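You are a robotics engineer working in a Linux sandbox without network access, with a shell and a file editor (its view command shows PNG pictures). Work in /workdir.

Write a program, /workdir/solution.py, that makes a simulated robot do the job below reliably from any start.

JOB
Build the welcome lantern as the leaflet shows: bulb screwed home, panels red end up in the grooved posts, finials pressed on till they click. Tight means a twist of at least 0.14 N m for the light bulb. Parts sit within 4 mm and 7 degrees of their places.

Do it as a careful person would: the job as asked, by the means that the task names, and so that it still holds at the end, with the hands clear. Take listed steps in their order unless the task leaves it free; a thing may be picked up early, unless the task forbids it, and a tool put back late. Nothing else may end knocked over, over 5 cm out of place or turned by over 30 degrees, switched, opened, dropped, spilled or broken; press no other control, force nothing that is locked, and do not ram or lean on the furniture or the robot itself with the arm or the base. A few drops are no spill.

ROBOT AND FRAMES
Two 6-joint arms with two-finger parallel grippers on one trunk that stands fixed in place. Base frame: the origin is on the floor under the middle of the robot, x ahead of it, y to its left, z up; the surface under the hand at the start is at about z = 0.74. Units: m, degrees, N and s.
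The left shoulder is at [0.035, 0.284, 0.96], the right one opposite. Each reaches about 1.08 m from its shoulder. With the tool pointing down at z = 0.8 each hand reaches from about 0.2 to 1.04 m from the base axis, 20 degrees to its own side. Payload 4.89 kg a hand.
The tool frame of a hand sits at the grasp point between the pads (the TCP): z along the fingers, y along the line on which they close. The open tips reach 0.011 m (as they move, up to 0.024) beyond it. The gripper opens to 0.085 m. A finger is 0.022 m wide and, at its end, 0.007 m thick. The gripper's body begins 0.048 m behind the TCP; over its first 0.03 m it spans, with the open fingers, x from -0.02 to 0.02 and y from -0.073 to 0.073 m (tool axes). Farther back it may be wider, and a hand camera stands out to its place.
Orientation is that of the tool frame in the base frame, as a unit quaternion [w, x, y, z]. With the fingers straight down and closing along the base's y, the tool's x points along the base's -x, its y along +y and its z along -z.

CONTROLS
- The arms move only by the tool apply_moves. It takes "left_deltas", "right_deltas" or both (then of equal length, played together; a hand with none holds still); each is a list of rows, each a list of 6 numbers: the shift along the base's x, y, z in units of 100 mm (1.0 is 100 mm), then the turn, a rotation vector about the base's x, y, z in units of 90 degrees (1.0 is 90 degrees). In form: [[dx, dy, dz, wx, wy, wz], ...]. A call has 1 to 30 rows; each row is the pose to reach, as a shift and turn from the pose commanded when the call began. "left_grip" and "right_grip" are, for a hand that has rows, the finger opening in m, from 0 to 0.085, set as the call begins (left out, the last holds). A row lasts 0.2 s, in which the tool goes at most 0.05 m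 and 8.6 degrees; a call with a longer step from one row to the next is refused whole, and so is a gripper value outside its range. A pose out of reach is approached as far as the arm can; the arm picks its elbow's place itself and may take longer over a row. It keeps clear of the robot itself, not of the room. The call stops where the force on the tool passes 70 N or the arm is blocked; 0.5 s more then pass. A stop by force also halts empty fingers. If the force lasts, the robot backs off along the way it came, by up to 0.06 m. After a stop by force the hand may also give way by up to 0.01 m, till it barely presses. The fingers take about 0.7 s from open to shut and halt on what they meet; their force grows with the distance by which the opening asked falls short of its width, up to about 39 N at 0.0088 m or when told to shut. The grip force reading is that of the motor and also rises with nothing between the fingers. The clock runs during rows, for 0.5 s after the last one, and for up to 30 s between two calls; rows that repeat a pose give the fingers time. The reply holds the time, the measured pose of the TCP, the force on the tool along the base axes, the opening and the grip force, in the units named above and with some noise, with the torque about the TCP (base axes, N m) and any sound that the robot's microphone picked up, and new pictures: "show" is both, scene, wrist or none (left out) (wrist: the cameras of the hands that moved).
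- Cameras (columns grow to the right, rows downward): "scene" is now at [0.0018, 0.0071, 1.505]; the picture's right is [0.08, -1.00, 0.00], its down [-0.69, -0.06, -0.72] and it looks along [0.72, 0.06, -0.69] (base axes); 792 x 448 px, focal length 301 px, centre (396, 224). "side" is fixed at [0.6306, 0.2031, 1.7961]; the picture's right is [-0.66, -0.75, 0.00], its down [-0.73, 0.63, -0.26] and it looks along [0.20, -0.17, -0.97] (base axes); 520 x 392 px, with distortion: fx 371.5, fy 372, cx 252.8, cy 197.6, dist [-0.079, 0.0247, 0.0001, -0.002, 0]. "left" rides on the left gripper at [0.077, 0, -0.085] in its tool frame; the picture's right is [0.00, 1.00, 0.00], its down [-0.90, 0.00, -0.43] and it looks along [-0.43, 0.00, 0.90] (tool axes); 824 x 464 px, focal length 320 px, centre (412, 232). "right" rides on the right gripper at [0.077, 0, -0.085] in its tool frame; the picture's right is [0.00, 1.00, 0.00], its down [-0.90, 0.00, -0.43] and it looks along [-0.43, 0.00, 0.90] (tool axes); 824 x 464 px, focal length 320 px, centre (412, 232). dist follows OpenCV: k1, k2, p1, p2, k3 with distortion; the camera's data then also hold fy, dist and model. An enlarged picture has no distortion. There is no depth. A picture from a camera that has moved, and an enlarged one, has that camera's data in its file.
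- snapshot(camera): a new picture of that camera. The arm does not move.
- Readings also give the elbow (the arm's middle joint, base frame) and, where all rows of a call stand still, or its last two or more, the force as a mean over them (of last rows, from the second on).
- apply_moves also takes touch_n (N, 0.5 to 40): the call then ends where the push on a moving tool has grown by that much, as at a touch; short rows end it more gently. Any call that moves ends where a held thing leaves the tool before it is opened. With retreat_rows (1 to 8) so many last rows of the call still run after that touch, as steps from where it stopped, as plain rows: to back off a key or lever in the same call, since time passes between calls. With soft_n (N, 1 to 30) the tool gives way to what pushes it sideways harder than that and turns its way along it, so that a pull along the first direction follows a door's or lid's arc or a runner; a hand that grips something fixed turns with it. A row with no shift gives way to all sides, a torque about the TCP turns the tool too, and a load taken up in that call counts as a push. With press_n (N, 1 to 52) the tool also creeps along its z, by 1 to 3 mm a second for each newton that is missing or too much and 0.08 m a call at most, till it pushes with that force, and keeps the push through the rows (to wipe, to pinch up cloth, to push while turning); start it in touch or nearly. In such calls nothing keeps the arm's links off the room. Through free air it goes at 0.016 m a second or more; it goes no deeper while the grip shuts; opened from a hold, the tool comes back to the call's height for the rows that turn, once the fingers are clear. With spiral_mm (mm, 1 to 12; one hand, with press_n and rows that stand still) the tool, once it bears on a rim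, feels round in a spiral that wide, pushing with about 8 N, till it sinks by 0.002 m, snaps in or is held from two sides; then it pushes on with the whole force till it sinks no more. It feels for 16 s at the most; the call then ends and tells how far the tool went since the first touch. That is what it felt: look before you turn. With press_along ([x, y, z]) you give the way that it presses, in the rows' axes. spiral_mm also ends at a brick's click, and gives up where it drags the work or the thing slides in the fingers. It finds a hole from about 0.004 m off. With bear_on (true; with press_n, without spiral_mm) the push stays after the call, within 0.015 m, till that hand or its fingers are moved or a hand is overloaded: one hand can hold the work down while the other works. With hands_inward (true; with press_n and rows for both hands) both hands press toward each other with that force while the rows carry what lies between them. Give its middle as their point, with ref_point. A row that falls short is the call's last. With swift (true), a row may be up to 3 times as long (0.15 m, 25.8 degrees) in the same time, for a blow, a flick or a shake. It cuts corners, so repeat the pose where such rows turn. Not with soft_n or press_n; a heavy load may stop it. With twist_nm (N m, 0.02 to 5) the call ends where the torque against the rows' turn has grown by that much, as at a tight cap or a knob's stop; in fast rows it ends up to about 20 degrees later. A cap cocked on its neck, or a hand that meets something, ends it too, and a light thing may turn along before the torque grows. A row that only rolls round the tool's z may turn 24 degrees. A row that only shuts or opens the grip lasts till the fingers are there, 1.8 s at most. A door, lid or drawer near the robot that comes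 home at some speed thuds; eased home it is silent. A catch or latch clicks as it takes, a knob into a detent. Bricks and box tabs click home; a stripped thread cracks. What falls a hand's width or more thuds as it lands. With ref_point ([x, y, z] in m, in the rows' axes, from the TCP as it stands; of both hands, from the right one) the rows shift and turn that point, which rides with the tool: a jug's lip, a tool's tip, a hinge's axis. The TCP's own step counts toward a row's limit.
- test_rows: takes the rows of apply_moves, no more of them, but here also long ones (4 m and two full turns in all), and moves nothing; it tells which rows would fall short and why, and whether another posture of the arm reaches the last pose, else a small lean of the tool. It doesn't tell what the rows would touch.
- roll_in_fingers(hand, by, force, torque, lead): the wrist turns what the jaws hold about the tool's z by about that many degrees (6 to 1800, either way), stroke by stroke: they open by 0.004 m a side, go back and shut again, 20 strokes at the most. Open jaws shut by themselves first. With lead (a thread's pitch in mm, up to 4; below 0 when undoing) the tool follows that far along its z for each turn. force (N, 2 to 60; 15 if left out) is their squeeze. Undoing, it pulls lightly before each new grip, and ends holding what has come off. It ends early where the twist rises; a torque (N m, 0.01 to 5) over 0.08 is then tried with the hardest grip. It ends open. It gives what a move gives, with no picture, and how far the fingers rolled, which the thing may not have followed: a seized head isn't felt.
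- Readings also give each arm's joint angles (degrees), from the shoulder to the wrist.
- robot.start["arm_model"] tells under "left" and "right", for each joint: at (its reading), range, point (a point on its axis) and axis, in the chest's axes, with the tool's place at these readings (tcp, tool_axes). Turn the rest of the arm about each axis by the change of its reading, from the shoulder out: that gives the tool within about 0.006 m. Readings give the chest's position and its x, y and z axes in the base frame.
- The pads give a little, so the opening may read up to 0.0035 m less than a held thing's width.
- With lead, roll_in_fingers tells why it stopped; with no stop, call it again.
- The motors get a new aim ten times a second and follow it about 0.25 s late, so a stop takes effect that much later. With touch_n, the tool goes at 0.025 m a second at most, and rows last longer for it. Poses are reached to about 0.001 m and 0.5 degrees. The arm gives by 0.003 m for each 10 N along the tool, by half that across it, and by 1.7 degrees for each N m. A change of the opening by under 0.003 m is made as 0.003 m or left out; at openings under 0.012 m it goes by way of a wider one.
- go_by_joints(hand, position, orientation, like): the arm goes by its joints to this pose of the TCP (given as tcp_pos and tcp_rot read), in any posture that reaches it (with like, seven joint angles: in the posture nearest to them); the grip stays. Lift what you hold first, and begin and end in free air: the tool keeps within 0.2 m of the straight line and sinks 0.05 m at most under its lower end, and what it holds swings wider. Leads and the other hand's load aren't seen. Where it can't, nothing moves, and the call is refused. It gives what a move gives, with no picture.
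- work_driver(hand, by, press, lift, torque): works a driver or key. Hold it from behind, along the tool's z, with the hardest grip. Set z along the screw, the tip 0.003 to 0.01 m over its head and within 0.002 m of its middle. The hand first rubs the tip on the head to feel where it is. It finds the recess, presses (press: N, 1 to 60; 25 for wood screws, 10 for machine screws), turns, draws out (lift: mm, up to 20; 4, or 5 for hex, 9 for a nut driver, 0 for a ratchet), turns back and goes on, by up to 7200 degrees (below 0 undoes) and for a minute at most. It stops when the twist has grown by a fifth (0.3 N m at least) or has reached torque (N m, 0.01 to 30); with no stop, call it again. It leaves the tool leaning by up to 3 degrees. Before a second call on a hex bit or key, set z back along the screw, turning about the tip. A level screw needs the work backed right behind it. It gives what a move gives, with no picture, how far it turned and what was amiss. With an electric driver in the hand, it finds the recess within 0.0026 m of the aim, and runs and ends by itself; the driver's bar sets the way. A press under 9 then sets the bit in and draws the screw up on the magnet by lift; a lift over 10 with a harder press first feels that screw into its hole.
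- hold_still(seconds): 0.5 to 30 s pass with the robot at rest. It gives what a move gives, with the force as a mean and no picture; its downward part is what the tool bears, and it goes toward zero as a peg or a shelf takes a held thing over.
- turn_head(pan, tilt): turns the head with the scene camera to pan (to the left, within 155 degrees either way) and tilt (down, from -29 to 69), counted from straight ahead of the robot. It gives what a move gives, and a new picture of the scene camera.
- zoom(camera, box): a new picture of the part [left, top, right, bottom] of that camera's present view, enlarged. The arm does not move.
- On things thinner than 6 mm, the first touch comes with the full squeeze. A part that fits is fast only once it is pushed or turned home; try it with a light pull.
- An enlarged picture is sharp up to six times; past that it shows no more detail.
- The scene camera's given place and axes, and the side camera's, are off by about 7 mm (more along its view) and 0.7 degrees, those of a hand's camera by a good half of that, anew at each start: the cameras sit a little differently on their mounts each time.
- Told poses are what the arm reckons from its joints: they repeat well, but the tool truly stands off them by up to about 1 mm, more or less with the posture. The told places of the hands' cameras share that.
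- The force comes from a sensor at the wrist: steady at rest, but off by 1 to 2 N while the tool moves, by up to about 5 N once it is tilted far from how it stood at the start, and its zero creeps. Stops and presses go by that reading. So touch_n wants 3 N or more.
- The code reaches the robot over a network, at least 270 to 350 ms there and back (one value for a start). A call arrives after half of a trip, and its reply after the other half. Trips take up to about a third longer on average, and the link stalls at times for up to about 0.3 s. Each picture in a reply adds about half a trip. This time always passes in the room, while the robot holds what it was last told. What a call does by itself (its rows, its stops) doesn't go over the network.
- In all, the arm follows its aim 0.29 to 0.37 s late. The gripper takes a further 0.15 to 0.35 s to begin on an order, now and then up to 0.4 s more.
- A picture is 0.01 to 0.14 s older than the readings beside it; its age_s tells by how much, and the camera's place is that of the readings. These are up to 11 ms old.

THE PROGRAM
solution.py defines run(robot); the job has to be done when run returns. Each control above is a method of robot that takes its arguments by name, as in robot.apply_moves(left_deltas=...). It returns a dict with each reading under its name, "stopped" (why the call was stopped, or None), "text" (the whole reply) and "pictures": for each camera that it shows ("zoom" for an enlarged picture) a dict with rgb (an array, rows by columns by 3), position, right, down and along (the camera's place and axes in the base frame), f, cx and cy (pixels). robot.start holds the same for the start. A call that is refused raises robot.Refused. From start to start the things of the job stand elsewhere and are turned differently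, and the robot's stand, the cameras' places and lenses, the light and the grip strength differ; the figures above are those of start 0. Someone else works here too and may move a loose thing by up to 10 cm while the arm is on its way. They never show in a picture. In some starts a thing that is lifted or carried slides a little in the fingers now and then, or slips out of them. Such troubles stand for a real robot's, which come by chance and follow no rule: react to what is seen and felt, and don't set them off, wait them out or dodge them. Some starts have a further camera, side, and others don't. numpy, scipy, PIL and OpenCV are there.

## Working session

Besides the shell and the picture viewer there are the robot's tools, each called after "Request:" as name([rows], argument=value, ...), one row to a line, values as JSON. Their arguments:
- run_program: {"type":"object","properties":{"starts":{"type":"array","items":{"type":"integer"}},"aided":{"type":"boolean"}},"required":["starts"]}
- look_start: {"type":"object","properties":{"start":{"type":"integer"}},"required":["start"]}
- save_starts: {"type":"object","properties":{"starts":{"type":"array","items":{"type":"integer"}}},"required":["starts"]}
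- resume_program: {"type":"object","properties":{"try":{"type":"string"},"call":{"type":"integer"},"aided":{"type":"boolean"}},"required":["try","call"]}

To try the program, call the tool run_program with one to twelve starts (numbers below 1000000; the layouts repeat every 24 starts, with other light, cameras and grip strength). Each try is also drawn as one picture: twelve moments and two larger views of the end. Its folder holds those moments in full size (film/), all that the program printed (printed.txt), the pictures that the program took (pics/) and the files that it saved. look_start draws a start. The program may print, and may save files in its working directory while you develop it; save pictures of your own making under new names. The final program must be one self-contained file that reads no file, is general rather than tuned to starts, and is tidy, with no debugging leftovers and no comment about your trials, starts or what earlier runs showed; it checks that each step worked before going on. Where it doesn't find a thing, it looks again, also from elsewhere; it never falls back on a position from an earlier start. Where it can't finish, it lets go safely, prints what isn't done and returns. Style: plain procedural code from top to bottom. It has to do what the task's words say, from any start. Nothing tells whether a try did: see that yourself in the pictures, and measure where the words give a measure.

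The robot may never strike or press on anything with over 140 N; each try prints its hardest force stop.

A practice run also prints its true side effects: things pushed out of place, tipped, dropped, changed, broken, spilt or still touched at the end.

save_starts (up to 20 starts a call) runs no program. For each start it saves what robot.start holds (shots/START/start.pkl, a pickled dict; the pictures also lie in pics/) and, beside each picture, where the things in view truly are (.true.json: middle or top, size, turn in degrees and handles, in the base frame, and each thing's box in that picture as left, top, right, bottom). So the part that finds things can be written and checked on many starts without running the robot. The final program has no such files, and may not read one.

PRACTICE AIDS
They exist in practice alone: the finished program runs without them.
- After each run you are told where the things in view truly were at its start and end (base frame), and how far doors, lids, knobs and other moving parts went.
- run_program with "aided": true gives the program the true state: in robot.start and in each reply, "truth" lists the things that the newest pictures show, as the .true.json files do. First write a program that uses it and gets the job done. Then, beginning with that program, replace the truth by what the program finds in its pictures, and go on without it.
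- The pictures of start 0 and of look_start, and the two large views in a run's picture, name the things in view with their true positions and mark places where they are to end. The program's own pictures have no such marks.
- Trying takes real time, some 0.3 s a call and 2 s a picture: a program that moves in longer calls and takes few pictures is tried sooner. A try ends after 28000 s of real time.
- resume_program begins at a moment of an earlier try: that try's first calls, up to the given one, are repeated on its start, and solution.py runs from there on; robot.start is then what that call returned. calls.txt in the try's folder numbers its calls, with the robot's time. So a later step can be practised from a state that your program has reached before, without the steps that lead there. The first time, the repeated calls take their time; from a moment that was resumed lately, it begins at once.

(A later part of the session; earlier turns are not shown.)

```bash
cd /workdir && cat dev/p1_core.py
```

```text
"""Builds the welcome lantern: ring, bulb, posts, panels, top frame, finials.

Poses are 4 x 4 matrices in the base frame; lengths are in metres, angles in degrees.
"""
import itertools

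import cv2
import numpy as np
from scipy.optimize import least_squares
from scipy.spatial.transform import Rotation

TABLE = 0.74
X, Y, Z = np.eye(3)
SIDE = {"left": 1, "right": -1}
OTHER = {"left": "right", "right": "left"}

# Arm: upper arm, forearm, sideways offset of the wrist, wrist link, wrist to TCP.
UPPER_ARM, FOREARM, WRIST_OFFSET, WRIST_LINK, TOOL = 0.425, 0.392, 0.134, 0.1, 0.242
ARM_SPAN = 0.808

# What is known at the moment: the robot, its newest readings, the things and what the hands hold.
now = {}
things = {}
mounted = {}
held = {}


class Trouble(Exception):
    """A step did not work out."""


class InTheWay(Trouble):
    """The robot held an arm back from the other one."""


# ---------------------------------------------------------------- poses

def unit(v):
    return v / (np.linalg.norm(v, axis=-1, keepdims=True) + 1e-12)


def shift(x=0.0, y=0.0, z=0.0):
    T = np.eye(4)
    T[:3, 3] = x, y, z
    return T


def turn(axis, degrees=1.0):
    T = np.eye(4)
    T[:3, :3] = Rotation.from_rotvec(np.asarray(axis, float) * degrees, degrees=True).as_matrix()
    return T


def at(point, T):
    """The orientation of T, put at this point."""
    T = T.copy()
    T[..., :3, 3] = point
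    return T


def apply(T, points):
    return np.asarray(points, float) @ T[:3, :3].T + T[:3, 3]


def difference(A, B):
    """Shift and rotation vector (degrees) that lead from pose A to pose B."""
    return B[:3, 3] - A[:3, 3], Rotation.from_matrix(B[:3, :3] @ A[:3, :3].T).as_rotvec(degrees=True)


def apart(A, B):
    return tuple(np.linalg.norm(v) for v in difference(A, B))


def heading(v):
    return np.degrees(np.arctan2(v[1], v[0]))


def lean(T):
    """Angle between the z axis of T and the upright."""
    return np.degrees(np.arccos(np.clip(T[..., 2, 2], -1, 1)))


def wrap(angle, period=360):
    return (angle + period / 2) % period - period / 2


DOWN = turn(Y, 180)
inv = np.linalg.inv


def pointing(yaw=0.0, tilt=0.0):
    """Fingers down, then leaning by tilt toward the heading yaw; with tilt > 0 the camera is on the low side."""
    return turn(Z, yaw) @ turn(Y, -tilt) @ DOWN


# ---------------------------------------------------------------- arm model

def shoulder(hand):
    return np.array([0.06, 0.42 * SIDE[hand], 0.96])


def posture(hand, T):
    """Arm postures for tool poses: pan, reach and height of the forearm's end, dip, swing and roll of the wrist."""
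    T = np.reshape(T, (-1, 4, 4))
    wrist = T[:, :3, 3] - TOOL * T[:, :3, 2] - shoulder(hand)
    radius = np.maximum(np.hypot(wrist[:, 0], wrist[:, 1]), WRIST_OFFSET)
    pan = np.arctan2(wrist[:, 1], wrist[:, 0]) + SIDE[hand] * np.arcsin(WRIST_OFFSET / radius)
    M = Rotation.from_euler("z", -pan[:, None]).as_matrix() @ T[:, :3, :3] @ DOWN[:3, :3]
    dip = np.arctan2(M[:, 0, 2], M[:, 2, 2])
    swing = np.arcsin(np.clip(-M[:, 1, 2], -1, 1))
    roll = np.arctan2(M[:, 1, 0], M[:, 1, 1])
    reach = np.sqrt(radius ** 2 - WRIST_OFFSET ** 2) - WRIST_LINK * np.cos(dip)
    return np.stack([pan, reach, wrist[:, 2] + WRIST_LINK * np.sin(dip), dip, swing, roll], 1)


def within_reach(Q, span=ARM_SPAN):
    stretch = np.hypot(Q[:, 1], Q[:, 2])
    dip, swing, roll = np.degrees(Q[:, 3:]).T
    return (stretch < span) & (Q[:, 1] > 0.2) & (dip > -100) & (dip < 70) & (abs(swing) < 66) & (abs(roll) < 168)


def arm_links(hand, Q):
    """Tool poses for postures, and points along the forearm and the wrist."""
    pan, reach, height, dip = Q[:, 0:1], Q[:, 1:2], Q[:, 2:3], Q[:, 3:4]
    out = np.cos(pan) * X + np.sin(pan) * Y
    inward = SIDE[hand] * (np.sin(pan) * X - np.cos(pan) * Y)
    stretch = np.minimum(np.hypot(reach, height), UPPER_ARM + FOREARM)
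    raised = np.arctan2(height, reach) + np.arccos(
        np.clip((stretch ** 2 + UPPER_ARM ** 2 - FOREARM ** 2) / (2 * stretch * UPPER_ARM), -1, 1))
    elbow = shoulder(hand) + UPPER_ARM * (np.cos(raised) * out + np.sin(raised) * Z)
    end = shoulder(hand) + reach * out + height * Z
    bend = end + WRIST_OFFSET * inward
    wrist = bend + WRIST_LINK * (np.cos(dip) * out - np.sin(dip) * Z)
    T = np.tile(np.eye(4), (len(Q), 1, 1))
    T[:, :3, :3] = (Rotation.from_euler("z", pan) * Rotation.from_euler("YXZ", Q[:, 3:])).as_matrix() @ DOWN[:3, :3]
    T[:, :3, 3] = wrist + TOOL * T[:, :3, 2]
    points = [elbow + (end - elbow) * k for k in (0.2, 0.4, 0.6, 0.8, 1)]
    return T, np.stack(points + [(end + bend) / 2, bend, 1.2 * bend - 0.2 * wrist, wrist], 1)


def fingertip(width):
    """How far the fingers reach beyond the TCP at this opening."""
    return np.sqrt(0.0575 ** 2 - (width / 2 - 0.0055) ** 2) - 0.033


def gripper_balls(width):
    """The gripper and its camera as balls (x, y, z, radius) in the tool frame."""
    tip, y = fingertip(width), width / 2
    half = [(0.0075, y + 0.0035, tip - d, 0.0035) for d in (0.006, 0.013, 0.02, 0.027, 0.034)]
    half += [(0.003, y + 0.0035, tip - 0.0035, 0.0035), (0.01, y + 0.001, tip - 0.001, 0.0014),
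             (0.01, y + 0.006, tip - 0.001, 0.0014), (0.002, y + 0.007, tip - 0.018, 0.006),
             (0.002, y + 0.008, tip - 0.03, 0.007), (0.007, y + 0.008, tip - 0.044, 0.012),
             (0.006, y + 0.023, tip - 0.051, 0.009), (0.004, y / 2 + 0.037, -0.055, 0.014),
             (0.002, y / 4 + 0.043, -0.075, 0.018), (0, 0.015, -0.068, 0.02)]
    balls = [(a * x, b * y, z, r) for x, y, z, r in half for a in (-1, 1) for b in (-1, 1)]
    balls += [(0, 0, z, 0.042) for z in (-0.108, -0.14, -0.17, -0.2)] + [(0, 0, -0.26, 0.05)]
    return np.array(balls + [(0.081, 0, -0.095, 0.027), (0.058, 0, -0.12, 0.02)])


# ---------------------------------------------------------------- the things' bulk

# Boxes (middle, half size) in each kind's own frame. Origins: base and frame, middle of the top face;
# ring and finial, middle of the underside; bulb, middle of the globe; post and panel, middle of the top
# of the body; racks and leaflet, on the table. The z axis is the one that points up in the lantern.
BULK = {
    "base": [((0, 0, -0.015), (0.075, 0.075, 0.015)), ((0, 0, 0.013), (0.0145, 0.0145, 0.013))],
    "ring": [((0, 0, 0.007), (0.024, 0.024, 0.007))],
    "bulb": [((0, 0, 0), (0.019, 0.019, 0.02)), ((0, 0, -0.035), (0.01, 0.01, 0.015))],
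    "post": [((0, 0, -0.065), (0.01, 0.01, 0.065)), ((0, 0, -0.137), (0.007, 0.007, 0.008)),
             ((0, 0, 0.009), (0.0036, 0.0036, 0.009))],
    "panel": [((0, 0, -0.064), (0.049, 0.002, 0.064))],
    "frame": [((0, 0, -0.004), (0.075, 0.075, 0.004))],
    "finial": [((0, 0, 0.012), (0.0085, 0.0085, 0.012))],
    "post rack": [((0, 0, 0.011), (0.035, 0.125, 0.011))],
    "panel rack": [((0, 0, 0.01), (0.06, 0.1, 0.01))],
    "spacer": [((0, 0, 0.006), (0.07, 0.07, 0.006))],
    "leaflet": [((0.1, 0, 0.15), (0.1, 0.21, 0.15))],
}


WIDTH = {"base": 0.029, "ring": 0.052, "bulb": 0.041, "post": 0.02, "panel": 0.004, "frame": 0.033, "finial": 0.0185}


def kind_of(name):
    return name.rstrip("0123456789 ")


def bulk_balls(name, T):
    """Points on a thing's boxes as small balls, placed by T."""
    points = []
    for middle, half in BULK[kind_of(name)]:
        steps = [np.linspace(-h, h, int(h / 0.012) + 2) for h in half]
        points += [np.add(middle, p) for p in itertools.product(*steps)]
    return np.c_[apply(T, points), np.zeros(len(points))]


def distance_to_things(points, ignore=(), table=True):
    """Distance of each point from the nearest thing that is not ignored."""
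    gap = points[..., 2] - TABLE if table else np.full(points.shape[:-1], 1.0)
    for name, T in things.items():
        if name not in ignore:
            local = (points - T[:3, 3]) @ T[:3, :3]
            for middle, half in BULK[kind_of(name)]:
                beyond = abs(local - middle) - half
                gap = np.minimum(gap, np.linalg.norm(np.maximum(beyond, 0), axis=-1) + np.minimum(beyond.max(-1), 0))
    return gap


def inland(points):
    """How far points are behind the table's front edge."""
    return apply(inv(now["table"]), points)[..., 0]


def parked(hand):
    return at((0.42, 0.58 * SIDE[hand], 1.1), pointing())


def arm_balls(hand, T, width=0.085):
    """The whole arm as balls in the base frame, with its tool at T."""
    balls, links = gripper_balls(width), arm_links(hand, posture(hand, T))[1][0]
    return np.vstack([np.c_[apply(T, balls[:, :3]), balls[:, 3]], np.c_[links, np.full(len(links), 0.06)]])


def clearance(hand, Q, width, ignore=(), load=None, table=True, other=None):
    """For each posture, the room left round the arm, the gripper and the load (balls in the tool frame).

    The other arm counts where it is now, or with its tool at the pose given.
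    """
    T, links = arm_links(hand, Q)
    balls = gripper_balls(width) if load is None else np.vstack([gripper_balls(width), load])
    centres = np.concatenate([balls[:, :3] @ T[:, :3, :3].transpose(0, 2, 1) + T[:, None, :3, 3], links], 1)
    radii = np.r_[balls[:, 3], np.full(links.shape[1], 0.07)]
    room = (distance_to_things(centres, ignore, table) - radii).min(1)
    arm = arm_balls(OTHER[hand], tool(OTHER[hand]) if other is None else other)
    arm, stout = arm[arm[:, 3] > 0.011], radii > 0.011
    between = np.linalg.norm(centres[:, stout, None] - arm[:, :3], axis=-1) - radii[stout, None] - arm[:, 3]
    return np.minimum(room, between.min((1, 2)) - 0.05)


# ---------------------------------------------------------------- moving

def call(control, **arguments):
    """Uses one of the robot's controls and keeps its readings."""
    try:
        reply = getattr(now["robot"], control)(**arguments)
    except now["robot"].Refused as refusal:
        raise Trouble(f"{control} was refused: {refusal}") from refusal
    now.update(reply)
    now["clicked"] = now.get("clicked") or any(word in reply["text"] for word in ("heard: snap", "heard: click"))
    if 'heard' in reply['text'] or reply['stopped'] and 'touch' not in reply['stopped']: log('      >', control, now['t'], reply['stopped'], [l for l in reply['text'].split('\n') if 'heard' in l]) #D
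    if 'out of reach' in reply['text']: log('      >', [l[:200] for l in reply['text'].split('\n') if 'out of reach' in l]) #D
    return reply


def tool(hand):
    w, x, y, z = now[hand + "_tcp_rot"]
    T = shift(*now[hand + "_tcp_pos"])
    T[:3, :3] = Rotation.from_quat([x, y, z, w]).as_matrix()
    return T


def opening(hand):
    return float(now[hand + "_width"])


def force(hand):
    return np.array(now[hand + "_force"], float)


def play(hand, poses, grip=None, **options):
    """Runs through these poses, one a row. Returns why the robot stopped early, or None."""
    for first in range(0, len(poses), 30):
        start = tool(hand)
        steps = [difference(start, T) for T in poses[first:first + 30]]
        arguments = {hand + "_deltas": [[float(v) for v in np.r_[d * 10, w / 90]] for d, w in steps]}
        if grip is not None and first == 0:
            arguments[hand + "_grip"] = float(grip)
        stopped = call("apply_moves", **arguments, **options)["stopped"]
        if hand in held and ("left the tool" in (stopped or "") or opening(hand) < WIDTH[kind_of(held[hand][0])] / 2):
            log('SLIP', held[hand][0], 'at', fmt(tool(hand) @ held[hand][1]), 'after', round(now['t'] - now['t grip'], 1), 's') #D
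            raise Trouble(f"the {kind_of(held.pop(hand)[0])} slipped out of the fingers")
        if "would meet the other arm" in now["text"]:
            raise InTheWay("the arms are in each other's way")
        if stopped:
            return stopped
    return None


def straight(hand, goal, step=0.02, rest=1, grip=None, **options):
    """A straight move with rows of at most that length, then some rows of rest."""
    start = tool(hand)
    d, w = difference(start, goal)
    n = int(max(np.linalg.norm(d) / step, np.linalg.norm(w) / 6)) + 1
    poses = [at(start[:3, 3] + d * k / n, turn(w, k / n) @ start) for k in range(1, n + 1)]
    return play(hand, poses + [goal] * rest, grip, **options)


def settle(hand, goal):
    """Takes up what the arm still lacks of a pose in free air."""
    for _ in range(3):
        distance, angle = apart(tool(hand), goal)
        if distance < 0.0003 and angle < 0.15:
            return
        straight(hand, goal)


def set_grip(hand, width):
    play(hand, [tool(hand)] * 4, width)


def route(hand, goal, width):
    """Postures along a free way to the goal: straight if it can be, else raised and drawn in."""
    first, last = posture(hand, tool(hand))[0], posture(hand, goal)[0]
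    load = bulk_balls(*held[hand]) if hand in held else None
    ends = clearance(hand, np.array([first, last]), width, load=load)

    def via(q, rise, back):
        height = min(q[2] + rise, 0.6)
        return np.r_[q[0], min(max(q[1] - back, 0.25), np.sqrt(ARM_SPAN ** 2 - height ** 2)), height, q[3:]]

    rises = (0, 0.04, 0.09, 0.15, 0.23, 0.32)
    ways = sorted(itertools.product(rises, rises, (0, 0.12)), key=sum)
    best = (-1.0, None)
    for up, over, back in ways:
        corners = [first, via(first, up, 0), via(first, up, back), via(last, over, back), via(last, over, 0), last]
        Q = np.vstack([np.linspace(a, b, int(np.max(abs(b - a) * [70, 100, 100, 25, 25, 15])) + 2)[1:]
                       for a, b in zip(corners, corners[1:])])
        path = arm_links(hand, Q)[0][:, :3, 3]
        wanted = np.minimum(ends[0] + 0.3 * np.linalg.norm(path - tool(hand)[:3, 3], axis=1),
                            ends[1] + 0.3 * np.linalg.norm(path - goal[:3, 3], axis=1))
        room = clearance(hand, Q, width, load=load)
        if back and hand in held and inland(path).min() < min(inland(path[[0, -1]]).min(), 0.08):
            continue
        spare = (room - np.minimum(wanted - 0.003, 0.03)).min()
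        if spare >= 0:
            return Q
        if spare > best[0] and room.min() > min(0.008, ends.min() - 0.001):
            best = (spare, Q)
    if best[1] is None:
        raise Trouble("no free way for the " + hand + " hand")
    return best[1]


def travel(hand, goal, grip=None, step=0.036):
    """Takes the hand through free air to a pose."""
    if not within_reach(posture(hand, goal), ARM_SPAN + 0.005)[0]:
        raise Trouble("a pose is out of reach")
    poses = np.concatenate([[tool(hand)], arm_links(hand, route(hand, goal, max(opening(hand), grip or 0)))[0]])
    pieces = [difference(A, B) for A, B in zip(poses, poses[1:])]
    clock = np.cumsum([0] + [max(np.linalg.norm(d) / step, np.linalg.norm(w) / 7.5, 1e-6) for d, w in pieces])
    ease = [0.3, 0.9] if clock[-1] > 2 else []
    times = np.linspace(sum(ease[1:]), clock[-1] - sum(ease[1:]), int(clock[-1] - 2 * sum(ease[1:])) + 2)[1:]
    rows = []
    for t in ease + list(times) + [clock[-1] - e for e in ease[:1]]:
        k = min(np.searchsorted(clock, t, side="right"), len(pieces)) - 1
        part = (t - clock[k]) / (clock[k + 1] - clock[k])
        rows.append(at(poses[k][:3, 3] + pieces[k][0] * part, turn(pieces[k][1], part) @ poses[k]))
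    stopped = play(hand, rows + [goal] * 2, grip)
    distance, angle = apart(tool(hand), goal)
    if stopped or distance > 0.008 or angle > 3:
        raise Trouble(f"the {hand} hand did not arrive: {stopped}")


def park(hand):
    if apart(tool(hand), parked(hand))[0] > 0.02:
        travel(hand, parked(hand))
```

```bash
cd /workdir && cat dev/p2_vision.py dev/p3_looking.py
```

```text
# ---------------------------------------------------------------- the parts' shapes

def circle(radius, z, x=0.0, y=0.0, n=24):
    angles = np.arange(n) * 2 * np.pi / n
    return np.c_[x + radius * np.cos(angles), y + radius * np.sin(angles), np.full(n, z)]


def oblong(a, b, z, x=0.0, y=0.0):
    return np.array([(x + a, y + b, z), (x - a, y + b, z), (x - a, y - b, z), (x + a, y - b, z)])


def grooved(z):
    corners = [(-10, -10), (10, -10), (10, -3), (5, -3), (5, 3), (10, 3),
               (10, 10), (3, 10), (3, 5), (-3, 5), (-3, 10), (-10, 10)]
    return np.array([(x, y, z) for x, y in corners])


def lathe(profile):
    return [circle(radius, z) for z, radius in profile]


def shape(solids, rims=()):
    """Faces and edges of solids (stacks of outlines, bottom first) and of flat rims, all given in mm.

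    An edge is its two ends and the normals of the two faces that meet in it.
    """
    faces, normals, edges = [], [], []
    for outlines in solids:
        V = np.array([outlines[0] * Z] + list(outlines) + [outlines[-1] * Z]) / 1000
        W = np.roll(V, -1, 1)
        N = unit(np.cross(W[1:] - V[:-1], V[1:] - W[:-1]))
        N[0], N[-1] = -Z, Z
        faces.append(np.stack([V[:-1], W[:-1], W[1:], V[1:]], 2).reshape(-1, 4, 3))
        normals.append(N.reshape(-1, 3))
        edges.append(np.stack([V[1:-1], W[1:-1], N[:-1], N[1:]], 2).reshape(-1, 4, 3))
        edges.append(np.stack([V[1:-2], V[2:-1], np.roll(N, 1, 1)[1:-1], N[1:-1]], 2).reshape(-1, 4, 3))
    for outline, normal in rims:
        n = np.tile(normal, (len(outline), 1))
        edges.append(np.stack([outline / 1000, np.roll(outline, -1, 0) / 1000, n, 0 * n], 1))
    return {"faces": np.vstack(faces), "normals": np.vstack(normals), "edges": np.vstack(edges)}


CORNERS = [(55, 55), (-55, 55), (-55, -55), (55, -55)]
GLOBE = [(20.5 * np.sin(a), 20.5 * np.cos(a)) for a in np.radians(np.arange(-30, 90, 14))]
SHAPES = {
    "base": shape([[oblong(75, 75, -30), oblong(75, 75, 0)], lathe([(0, 14.5), (26, 14.5)])],
                  [(oblong(7.25, 7.25, 0, x, y), Z) for x, y in CORNERS]),
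    "ring": shape([lathe([(0, 26), (14, 26)])], [(circle(15.5, 14), Z)]),
    "bulb": shape([lathe([(-49.5, 4), (-47, 6.7), (-33.5, 6.9)]),
                   lathe([(-33.5, 10.3), (-25.5, 11.7), (-11.2, 18)] + GLOBE)]),
    "post": shape([[oblong(7, 7, -144), oblong(7, 7, -130)], [grooved(-130), grooved(0)],
                   lathe([(0, 3.6), (16, 3.6), (17.5, 2.4)])]),
    "panel": shape([[oblong(49, 2, -128), oblong(49, 2, 0)]]),
    "frame": shape([[oblong(75, 75, -8), oblong(75, 75, 0)]],
                   [(oblong(42, 42, 0), Z)] + [(circle(4.7, 0, x, y, 8), Z) for x, y in CORNERS]),
    "finial": shape([lathe([(0, 8.4), (11, 8.4), (14.2, 9.35), (20, 8.45), (25.1, 1.9)])]),
    "post rack": shape([[oblong(35, 125, 0), oblong(35, 125, 22)]]),
    "panel rack": shape([[oblong(60, 100, 0), oblong(60, 100, 20)]]),
    "spacer": shape([[oblong(70, 70, 0), oblong(70, 70, 1)]]),
    "leaflet": shape([[oblong(0.5, 210, 2), oblong(0.5, 210, 302)]]),
}
BARE_BASE = SHAPES["base"]


def place_base(B):
    """Notes where the base stands. Its shape takes in what is mounted: all faces, and the edges of the posts."""
    things["base"] = B
    things.update({name: B @ T for name, (_, T) in mounted.items()})
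    parts = [(kind_of(name), SHAPES[kind_of(name)], T) for name, (_, T) in mounted.items()]
    edges = [np.concatenate([apply(T, part["edges"][:, :2]), part["edges"][:, 2:] @ T[:3, :3].T], 1)
             for kind, part, T in parts if kind == "post"]
    SHAPES["base"] = {"faces": np.vstack([BARE_BASE["faces"]] + [apply(T, part["faces"]) for _, part, T in parts]),
                      "normals": np.vstack([BARE_BASE["normals"]] + [part["normals"] @ T[:3, :3].T for _, part, T in parts]),
                      "edges": np.vstack([BARE_BASE["edges"]] + edges)}


# ---------------------------------------------------------------- pictures

HAND_CAMERA = at((0.077, 0, -0.085), turn(Y, -25.47) @ turn(Z, 90))
mount_error = {hand: np.eye(4) for hand in SIDE}


def scenery():
    """The things that may hide others. Mounted parts count as one with the base."""
    loose = {name: T for name, T in things.items() if name not in mounted}
    return dict(loose, **{name: tool(hand) @ grip for hand, (name, grip) in held.items()})


def camera_at(hand, T, width=0.085):
    """The hand's camera with the tool at T, and all that may get in its way."""
    own = gripper_balls(width)[:-7]
    other = arm_balls(OTHER[hand], tool(OTHER[hand]), opening(OTHER[hand]))
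    return {"hand": hand, "tool": T, "told": T @ HAND_CAMERA, "pose": T @ HAND_CAMERA @ mount_error[hand],
            "f": 320.4, "centre": np.array([412.0, 232.0]), "size": np.array([824, 464]),
            "robot": np.vstack([np.c_[apply(T, own[:, :3]), own[:, 3]], other]), "around": scenery()}


def view_of(hand, picture):
    told = shift(*picture["position"])
    told[:3, :3] = Rotation.from_matrix(np.array([picture["right"], picture["down"], picture["along"]]).T).as_matrix()
    rgb = np.asarray(picture["rgb"], np.float32)
    return dict(camera_at(hand, tool(hand), opening(hand)), told=told, pose=told @ mount_error[hand], f=picture["f"],
                centre=np.array([picture["cx"], picture["cy"]], float), size=np.array(rgb.shape[1::-1]),
                rgb=rgb, tone=np.sqrt(cv2.GaussianBlur(rgb, (0, 0), 0.8)))


def project(view, points):
    local = (points - view["pose"][:3, 3]) @ view["pose"][:3, :3]
    return view["centre"] + view["f"] * local[..., :2] / np.maximum(local[..., 2:], 0.01)


def onto_level(view, pixels, z):
    """Where the rays through these pixels meet the level z."""
    pixels = np.asarray(pixels, float)
    rays = np.concatenate([(pixels - view["centre"]) / view["f"], np.ones(pixels.shape[:-1] + (1,))], -1)
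    rays = rays @ view["pose"][:3, :3].T
    return view["pose"][:3, 3] + rays * (z - view["pose"][2, 3]) / np.minimum(rays[..., 2:], -0.05)


def take_picture(hand, points=None, margin=0.012):
    """A picture of the hand's camera: whole, or enlarged to these points and a margin round them."""
    if points is None:
        return view_of(hand, call("snapshot", camera=hand)["pictures"][hand])
    camera = camera_at(hand, tool(hand))
    size, margin = camera["size"], max(margin, 0.036 - np.ptp(points, axis=0).max() / 2)
    pixels = project(camera, np.vstack([points + margin * d for d in np.vstack([np.eye(3), -np.eye(3)])]))
    low, high = np.clip(pixels.min(0), 0, size), np.clip(pixels.max(0), 0, size)
    half = size / 2 * np.clip(((high - low) / size).max(), 1 / 5, 0.98)
    middle = np.clip((low + high) / 2, half, size - half)
    box = [float(v) for v in np.r_[middle - half, middle + half]]
    return view_of(hand, call("zoom", camera=hand, box=box)["pictures"]["zoom"])


def sample(image, pixels, border=cv2.BORDER_REPLICATE):
    pixels = (np.clip(pixels, -100, 2000) - 0.5).astype(np.float32)
    return cv2.remap(image, pixels, None, cv2.INTER_LINEAR, borderMode=border)


def behind_robot(view, points):
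    eye = view["pose"][:3, 3]
    centres = view["robot"][:, :3] - eye
    along = unit(points - eye) @ centres.T
    near = (centres ** 2).sum(1) - along ** 2 < (view["robot"][:, 3] + 0.0008) ** 2
    return (near & (along > 0) & (along < np.linalg.norm(points - eye, axis=1)[:, None])).any(1)


def behind_part(view, points, name, T):
    model = SHAPES[kind_of(name)]
    faces, normals = apply(T, model["faces"]), model["normals"] @ T[:3, :3].T
    front = ((view["pose"][:3, 3] - faces[:, 0]) * normals).sum(1) > 0
    faces, normals = faces[front], normals[front]
    corners = project(view, faces)
    sides = np.roll(corners, -1, 1) - corners
    offsets = project(view, points)[:, None, None] - corners
    inside = (sides[..., 0] * offsets[..., 1] - sides[..., 1] * offsets[..., 0] <= 0).all(2)
    return (inside & (points @ normals.T - (faces[:, 0] * normals).sum(1) < -0.0008)).any(1)


def hidden(view, points, name=None, T=None):
    """Which points lie behind the gripper, the known things, or the named part at T."""
    behind = behind_robot(view, points)
    eye = view["pose"][:3, 3]
    rays = unit(points - eye)
    for other, U in dict(view["around"], **({name: T} if name else {})).items():
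        if kind_of(other) in SHAPES:
            vertices = SHAPES[kind_of(other)]["edges"][:, 0]
            centre = (vertices.max(0) + vertices.min(0)) / 2
            near = np.linalg.norm(np.cross(apply(U, centre) - eye, rays), axis=1)
            near = ~behind & (near < np.linalg.norm(vertices - centre, axis=1).max())
            if near.any():
                behind[near] = behind_part(view, points[near], other, U)
    return behind


def outline(view, name, T, count=2400, most=240):
    """Points on the part's visible edges and the edges' directions, in the part's own frame.

    So many points are spread over all of the outline; of those in the picture, no more than most are looked at.
    """
    a, b, n1, n2 = SHAPES[kind_of(name)]["edges"].transpose(1, 0, 2)
    eye = apply(inv(T), view["pose"][:3, 3]) - (a + b) / 2
    front1, front2 = (eye * n1).sum(1) > 0, (eye * n2).sum(1) > 0
    crease = ((n1 * n2).sum(1) < 0.3) & (kind_of(name) not in ("finial", "bulb"))
    shown = (front1 != front2) | (crease & front1)
    a, b = a[shown], b[shown]
    ends = np.cumsum(np.linalg.norm(project(view, apply(T, a)) - project(view, apply(T, b)), axis=1) ** 0.8 + 1e-6)
    marks = (np.arange(count) + 0.5) / count * ends[-1]
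    k = np.searchsorted(ends, marks)
    part = (ends[k] - marks) / np.diff(ends, prepend=0)[k]
    points = a[k] + (b - a)[k] * (0.04 + 0.92 * part[:, None])
    pixels = project(view, apply(T, points))
    seen = np.flatnonzero(((pixels > 3) & (pixels < view["size"] - 3)).all(1))
    seen = seen[::len(seen) // (most * (3 if name == "base" and mounted else 1) + 1) + 1]
    seen = seen[~hidden(view, apply(T, points[seen]), name, T)]
    return points[seen], unit(b - a)[k[seen]]


def across(view, T, points, directions):
    """Pixels of outline points and the picture's directions across the outline there."""
    pixels = project(view, apply(T, points))
    along = unit(project(view, apply(T, points + 1e-4 * directions)) - pixels)
    return pixels, along[:, ::-1] * [-1, 1]


# ---------------------------------------------------------------- fitting shapes to pictures

def contrast_gain(name):
    """The factor that makes a clear edge of this part rise by about 1 a pixel."""
    return {"bulb": 8, "finial": 4}.get(kind_of(name), 3)


def nearest_edges(image, pixels, normals, radius):
    """The strongest edge across the outline near each pixel, and its strength."""
    steps = np.arange(-radius - 1, radius + 2)
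    line = pixels[:, None] + normals[:, None] * steps[:, None]
    along = (normals[:, ::-1] * [-1, 1])[:, None]
    profile = sum(sample(image, line + along * k) for k in (-3, -1.5, 0, 1.5, 3)) / 5
    slope = np.linalg.norm(np.gradient(profile, axis=1), axis=2)
    peaks = (slope[:, 1:-1] >= slope[:, :-2]) & (slope[:, 1:-1] >= slope[:, 2:])
    k = np.argmax(peaks * (np.sqrt(slope) * np.exp(-0.5 * (steps / radius) ** 2))[:, 1:-1], 1) + 1
    rows = np.arange(len(k))
    before, peak, after = slope[rows, k - 1], slope[rows, k], slope[rows, k + 1]
    offset = steps[k] + np.clip(0.5 * (before - after) / np.minimum(before - 2 * peak + after, -1e-6), -1, 1)
    return pixels + normals * offset[:, None], peak * peaks.any(1)


def nudge(values):
    return at(values[:3], turn(values[3:6]))


def adjust(names, views, posed, spread, radii):
    """Finds the values that lay the outlines of the named parts on the edges in the pictures.

    posed(values) gives poses by name, and the views, for these values; spread tells how far each may stray.
    Returns the values and, for each part, the share of its outline that lies on an edge.
    """
    spread = np.array(spread, float)
    free = np.diag(spread)[spread > 0]
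    x, shares = np.zeros(len(free)), dict.fromkeys(names, 0.0)
    for radius in radii:
        poses, cameras = posed(x @ free)
        found = []
        for (k, camera), name in itertools.product(enumerate(cameras), names):
            points, directions = outline(dict(camera, around=dict(camera["around"], **poses)), name, poses[name])
            if len(points) > 10:
                pixels, normals = across(camera, poses[name], points, directions)
                edges, strength = nearest_edges(views[k]["tone"], pixels, normals, radius)
                found.append((k, name, points, normals, edges, strength * contrast_gain(name)))
        if not found:
            return x @ free, dict.fromkeys(names, 0.0)
        clear = np.clip(np.concatenate([f[5] for f in found]) * 2.5 - 0.5, 0, 1)

        def misses(x):
            poses, cameras = posed(x @ free)
            return np.concatenate([((project(cameras[k], apply(poses[name], points)) - edges) * normals).sum(1)
                                   for k, name, points, normals, edges, _ in found])

        for _ in range(3):
            e = misses(x)
            J = np.stack([(misses(x + d) - e) / 1e-4 for d in 1e-4 * np.eye(len(x))], 1)
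            weights = clear / (1 + (e / max(0.6, radius / 4)) ** 2) ** 1.5
            x = x - np.linalg.solve(J.T @ (J * weights[:, None]) + 4 * np.eye(len(x)), J.T @ (weights * e) + 4 * x)
        on_edge, owners = clear * np.exp(-0.5 * (misses(x) / 1.3) ** 2), np.concatenate([[f[1]] * len(f[2]) for f in found])
        shares = {name: on_edge[owners == name].sum() / ((owners == name).sum() + 5) for name in names}
    return x @ free, shares


def refine(name, T, views, axes, spread, radii=(7, 4, 3, 3)):
    """Fits a part's pose, which may shift along and turn about the given axes by about spread."""
    F = at(T[:3, 3], axes)
    rest = inv(F) @ T
    values, shares = adjust([name], views, lambda v: ({name: F @ nudge(v) @ rest}, views), spread, radii)
    return F @ nudge(values) @ rest, shares[name]


def edge_maps(view, name):
    """For eight directions, at a third of the picture's size, how clearly an edge runs across them."""
    key = ("edge maps", contrast_gain(name))
    if key not in view:
        image = cv2.GaussianBlur(view["tone"] * contrast_gain(name), (0, 0), 1.0)
        gy, gx = np.gradient(image, axis=(0, 1))
        xx, xy, yy = [cv2.GaussianBlur(p.sum(2), (0, 0), 1.8)[1::3, 1::3] for p in (gx * gx, gx * gy, gy * gy)]
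        angles = 2 * np.pi * np.arange(8)[:, None, None] / 8
        aligned = ((xx - yy) * np.cos(angles) + 2 * xy * np.sin(angles)) / (xx + yy + 0.03)
        view[key] = (np.maximum(aligned, 0) ** 2 * np.tanh(2.5 * np.sqrt(xx + yy))).astype(np.float32)
    return view[key]


def slide_to_match(name, T, views, plane, span):
    """Slides the part's outline over the pictures, by up to span along two directions; returns the best pose."""
    sights = []
    for view in views:
        points, directions = outline(view, name, T, most=130)
        if len(points) > 12:
            pixels, normals = across(view, T, points, directions)
            motion = np.stack([(project(view, apply(T, points) + 1e-3 * d) - pixels) * 1e3 for d in plane], 2)
            sights.append((edge_maps(view, name), pixels, normals, motion))
    if not sights:
        return T, 0.0
    speeds = np.max([np.linalg.norm(sight[3], axis=1).mean(0) for sight in sights], 0)
    counts = np.clip(span * speeds / 3, 1, 22).astype(int)
    shifts = np.stack(np.meshgrid(*[np.linspace(-span, span, 2 * n + 1) for n in counts])).reshape(2, -1)
    scores = []
    for maps, pixels, normals, motion in sights:
        u, v = ((pixels[..., None] + motion @ shifts) / 3).astype(int).transpose(1, 0, 2)
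        inside = (u >= 0) & (u < maps.shape[2]) & (v >= 0) & (v < maps.shape[1])
        bins = np.round(np.arctan2(normals[:, 1], normals[:, 0]) / np.pi * 8).astype(int) % 8
        scores.append(maps[bins[:, None], v * inside, u * inside] * inside)
    scores = np.vstack(scores).mean(0)
    return shift(*(shifts[:, scores.argmax()] @ plane)) @ T, scores.max()


def best_fit(name, guesses, views, axes, spread, plane, span, tries=3):
    """Of several guessed poses, the one that fits the pictures best, refined; and how well it fits.

    The first guess is also tried as it is.
    """
    matches = sorted((slide_to_match(name, T, views, np.array(plane), span) for T in guesses), key=lambda m: -m[1])
    starts = [guesses[0]] + [T for T, _ in matches[:tries]]
    return max((refine(name, T, views, axes, spread) for T in starts), key=lambda fit: fit[1])


# ---------------------------------------------------------------- looking at one thing

UPRIGHT = np.eye(4)
STEEP, SLANTED = ((-13, 0), (10, 0)), ((25, 0), (38, 0))
# How each kind rests on the table, at heading zero; the usual way comes first (the frame lies on a spacer).
RESTING = {
    "base": [shift(z=0.03)],
    "ring": [UPRIGHT, shift(-0.007, 0, 0.026) @ turn(Y, 90)],
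    "bulb": [shift(z=0.0205) @ turn(Y, 72)],
    "post": [shift(0.065, 0, 0.01) @ turn(Y, 90)],
    "panel": [shift(0.064, 0, 0.002) @ turn(Y, 90) @ turn(Z, 90)],
    "frame": [shift(z=0.022), shift(z=0.008)],
    "finial": [shift(-0.012, 0, 0.0083) @ turn(Y, 84), UPRIGHT],
    "post rack": [UPRIGHT],
    "panel rack": [UPRIGHT],
    "leaflet": [turn(Y, 29)],
}


def extent(name, T):
    return bulk_balls(name, T)[:, :3]


def middle(name, T):
    return apply(T, BULK[kind_of(name)][0][0])


def viewpoints(hand, point, distance, slants):
    """The hand's camera in all free places from which it faces the point; slants are (tilt, roll) of the tool."""
    for far in (distance, 1.3 * distance, 1.7 * distance):
        back = shift(0.233 * far - 0.077, 0, 0.085 - 0.972 * far)
        poses = np.array([at(point, pointing(yaw, tilt)) @ turn(Z, roll) @ back
                          for tilt, roll in slants for yaw in range(-170, 180, 20)])
        poses = poses[within_reach(posture(hand, poses), ARM_SPAN - 0.01)]
        if len(poses):
            poses = poses[clearance(hand, posture(hand, poses), 0.085) > 0.03]
        if len(poses) > 2:
            break
    if not len(poses):
        raise Trouble("there is no place to look from")
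    return [camera_at(hand, T) for T in poses]


def in_sight(camera, name, T):
    """The share of the part's outline that the camera would see."""
    return len(outline(camera, name, T, 40)[0]) / 40


def look_from_elsewhere(hand, name, T, views, slants=STEEP, margin=0.015):
    """A picture of the part from the viewpoint close at hand that adds most to the views taken so far."""
    point, points = middle(name, T), extent(name, T)

    def merit(camera):
        sight = unit(camera["told"][:3, 3] - point)
        change = [min(np.linalg.norm(sight - unit(v["told"][:3, 3] - point)), 0.6)
                  + min(apart(camera["tool"], v["tool"])[1], 90) / 250 for v in views]
        sides = min(*abs(sight @ T[:3, :2]), 0.5) if kind_of(name) == "post" and views else 0
        return (min(change, default=sight[2]) + 2 * sides + in_sight(camera, name, T)
                - apart(camera["tool"], tool(hand))[1] / 600)

    cameras = viewpoints(hand, point, 0.2 + np.ptp(points, axis=0).max() / 2, slants)
    travel(hand, max(cameras, key=merit)["tool"], 0.085)
    return take_picture(hand, points, margin)


def calibrate(hand):
    """Finds how the hand's camera really sits on its mount, from pictures of the base at differing slants."""
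    park(OTHER[hand])
    views, B = [], things["base"]
    for slant in ((0, 0), (35, 0), (30, 90), (35, 180), (30, -90), (20, 0)):
        try:
            view = look_from_elsewhere(hand, "base", B, views, [slant], 0.02)
        except Trouble:
            continue
        view["base"], share = best_fit("base", [turn_about(B, a) for a in (-6, 0, 6)], [view], UPRIGHT,
                                       (0.02, 0.02, 0.008, 1, 1, 8), (X, Y), 0.025)
        log('  cal view', hand, round(share, 2)) #D
        if share > 0.6:
            views.append(view)
    if len(views) < 4:
        raise Trouble("the base is not where it was seen")

    def posed(values):
        error = nudge(values[:6])
        return ({"base": turn_about(shift(*values[6:8]) @ B, values[8])},
                [dict(view, pose=view["told"] @ error) for view in views])

    spread = np.array([0.005] * 3 + [0.4] * 3 + [0.02, 0.02, 5])

    def misses(x):
        poses, cameras = posed(x * spread)
        return np.concatenate([x] + [(project(camera, extent("base", poses["base"])[::9])
                                      - project(view, extent("base", view["base"])[::9])).ravel()
                                     for camera, view in zip(cameras, views)])

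    first = least_squares(misses, np.zeros(9), loss="soft_l1").x * spread
    values, shares = adjust(["base"], views, lambda v: posed(first + v), spread / 3, (5, 3, 3))
    log('calibrated', hand, len(views), (first + values).round(4).tolist(), shares) #D
    if shares["base"] < 0.65:
        raise Trouble("the pictures of the base do not agree")
    mount_error[hand] = nudge((first + values)[:6])
    things.update(posed(first + values)[0])


def turn_about(T, degrees, point=None):
    """T, turned about the upright through the point (its own origin if none is given)."""
    point = T[:3, 3] if point is None else point
    return shift(*point) @ turn(Z, degrees) @ shift(*-point) @ T


def lookalikes(name, T, askew=False):
    """Poses that differ from T in ways that the colours hardly tell: a post's ends, and its roll if it lies askew."""
    if kind_of(name) != "post" or lean(T) < 30:
        return [T]
    over = shift(z=-0.065) @ turn(X, 180) @ shift(z=0.065)
    return [T @ U @ turn(Z, a) for U in (UPRIGHT, over) for a in ((0, 18, 36, 54, 72) if askew else (0,))]


def groove_marks(view, name, T):
    """For each of the post's four sides, how much darker its middle is than its flanks; nan where it is not seen."""
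    marks = np.full(4, np.nan)
    view = dict(view, around=dict(view["around"], **{name: T}))
    for side in range(4):
        S = T @ turn(Z, 90 * side)
        rows = np.array([[apply(S, (0.01, y, z)) for z in np.linspace(-0.105, -0.008, 16)]
                         for y in (-0.0063, 0.0063, -0.0018, -0.0006, 0.0006, 0.0018)])
        pixels = project(view, rows)
        seen = ((pixels > 2) & (pixels < view["size"] - 2)).all((0, 2))
        seen &= ~hidden(view, rows.reshape(-1, 3)).reshape(6, -1).any(0)
        sight = unit(view["pose"][:3, 3] - rows[0, 8]) @ S[:3, :3]
        if sight[0] > max(0.2, 0.5 * abs(sight[1])) and seen.sum() > 3:
            tones = np.log(sample(view["tone"], pixels).sum(2)[:, seen])
            marks[side] = np.median(tones[:2].min(0) - tones[2:], axis=1).max()
    return marks


def read_grooves(name, views):
    """Turns the post's frame so that its x and y axes point out of the grooves. Tells whether that is clear."""
    marks = np.array([groove_marks(view, name, things[name]) for view in views])
    said = np.nan_to_num(np.clip((marks - 0.11) / 0.1, -1, 1)).sum(0)
    x, y = said[0] - said[2], said[1] - said[3]
    log('      grooves', marks.round(2).tolist(), round(x, 2), round(y, 2)) #D
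    things[name] = things[name] @ turn(Z, heading(np.sign([x, y]) + 1e-9) - 45) if x and y else things[name]
    return min(abs(x), abs(y)) > 0.6


def examine(name, views):
    """Measures a loose part anew. In a first view it is sought more widely; later ones are taken together."""
    kind, T = kind_of(name), things[name]
    if len(views) == 1:
        guesses = [turn_about(U, a, middle(name, T)) for U in lookalikes(name, T) for a in (0, -5, 5)]
        if kind in ("finial", "bulb"):
            guesses += [turn_about(T, a, middle(name, T)) for a in range(12, 360, 12)]
            if middle(name, T)[2] < TABLE + 0.025:
                spot = shift(*middle(name, T)[:2], TABLE)
                guesses += [spot @ turn(Z, a) @ R for R in RESTING[kind] for a in range(0, 360 if lean(R) else 1, 12)]
        T, share = best_fit(name, guesses, views, UPRIGHT, (0.004, 0.004, 0, 0, 0, 6), (X, Y), 0.012)
    else:
        close = refine(name, T, views, UPRIGHT, (0.002, 0.002, 0.001, 2, 2, 4))
        loose = refine(name, T, views, UPRIGHT, (0.004, 0.004, 0.004, 12, 12, 12), (18, 12, 8, 5, 3, 3))
        T, share = loose if loose[1] > close[1] + 0.02 else close
        share = min(share, refine(name, T, views[-1:], UPRIGHT, [0.0005] * 3 + [0] * 3, (3,))[1])
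    note('examine ' + name, views[-1]['hand'], views[-1], [(name, T)], share) #D
    if share < 0.42:
        del things[name]
        raise Trouble(f"the {kind} is not where it was seen")
    things[name] = T


def inspect(hand, name):
    """Looks at a loose part from above and from aside, and at a post till its grooves are clear."""
    park(OTHER[hand])
    views = []
    for slants in [STEEP] + [STEEP + SLANTED] * 3:
        views.append(look_from_elsewhere(hand, name, things[name], views, slants))
        examine(name, views)
        if len(views) > 1 and (kind_of(name) != "post" or read_grooves(name, views)):
            return views
    raise Trouble("the grooves of a post cannot be made out")


def watch(hand):
    """Brings the other hand's camera to where it sees the held part, as far as may be along the line of the grip."""
    name, grip = held[hand]
    T = tool(hand) @ grip
    point = (middle(name, T) + things["base"][:3, 3] + 0.05 * Z) / 2

    def merit(camera):
        sight = unit(camera["told"][:3, 3] - middle(name, T))
        squarely = min(abs(sight @ tool(hand)[:3, 1]), 0.4 if kind_of(name) in ("finial", "ring") else 0.7)
        return (squarely + 1.5 * in_sight(camera, name, T) + 0.7 * in_sight(camera, "base", things["base"])
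                - 0.1 * strain(OTHER[hand], camera["tool"])[0] - apart(camera["tool"], tool(OTHER[hand]))[1] / 900)

    travel(OTHER[hand], max(viewpoints(OTHER[hand], point, 0.37, ((32, 0), (44, 0), (56, 0))), key=merit)["tool"], 0.085)


def fit_base(view, span=0.005):
    B = things["base"]
    return best_fit("base", [turn_about(B, a) for a in (0, -1.5, 1.5)], [view], UPRIGHT,
                    (0.003, 0.003, 0.001, 0, 0, 2), (X, Y), span, 2)


def fit_held(hand, views):
    """From pictures of the held part and of the lantern by both cameras: the poses of both, and how well they fit."""
    name, grip = held[hand]
    F = tool(hand)
    (theirs, their_share), (own, own_share) = fit_base(views[2]), fit_base(views[3])
    offset = own[:3, 3] - theirs[:3, 3]
    if min(their_share, own_share) < 0.5 or np.linalg.norm(offset) > 0.004:
        own, offset = own if own_share > their_share else theirs, np.zeros(3)
    B = at(own[:3, 3] * [1, 1, 0] + things["base"][2, 3] * Z, own)

    def cameras(change):
        return [dict(view, pose=shift(*(offset + change) * (view["hand"] != hand)) @ view["pose"],
                     around=dict(view["around"], base=B)) for view in views]

    pivot = F @ shift(z=0.012)
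    guesses = [pivot @ turn(Y, a) @ inv(pivot) @ F @ grip for a in (0, -3, 3, -7, 7, -12, 12)]
    spread = [0.003, 0.0005, 0.003, 0.5, 3, 0.7]
    found, _ = best_fit(name, guesses, cameras(0)[:2], F, spread, (F[:3, 0], F[:3, 2]), 0.009)

    def posed(values):
        return ({"base": turn_about(shift(*values[6:8]) @ B, values[8]),
                 name: pivot @ nudge(values[:6]) @ inv(pivot) @ found}, cameras(values[9:]))

    values, shares = adjust(["base", name], views, posed, spread + [0.001, 0.001, 1] + [0.0008] * 3, (5, 3, 3))
    now['fit'] = (posed(values)[1], (offset + values[9:]) * 1000, own_share, their_share) #D
    return posed(values)[0], shares


def measure_held(hand):
    """Measures, with both hands' cameras, how the part sits in the fingers and where the lantern stands."""
    name, grip = held[hand]
    lantern = np.vstack([extent(part, things[part]) for part in ["base", *mounted]])
    views = [take_picture(h, points) for points in (extent(name, tool(hand) @ grip), lantern) for h in (OTHER[hand], hand)]
    poses, shares = fit_held(hand, views)
    for camera in now['fit'][0][1:]: show(dict(camera, around=dict(camera['around'], **poses)), poses.items(), 'held ' + name) #D
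    note('held ' + name, OTHER[hand], now['fit'][0][0], [(n, poses[n]) for n in (name, 'base')], shares[name]) #D
    d, w = difference(grip, inv(tool(hand)) @ poses[name]); log('    in-hand', (d * 1000).round(1), w.round(1), 'base', (difference(things['base'], poses['base'])[0] * 1000).round(1)[:2], 'cam', now['fit'][1].round(1), 'share %.2f' % shares['base']) #D
    if shares["base"] < 0.45:
        raise Trouble("the base is not where it was seen")
    place_base(poses["base"])
    if shares[name] > 0.45:
        held[hand] = (name, inv(tool(hand)) @ poses[name])
```

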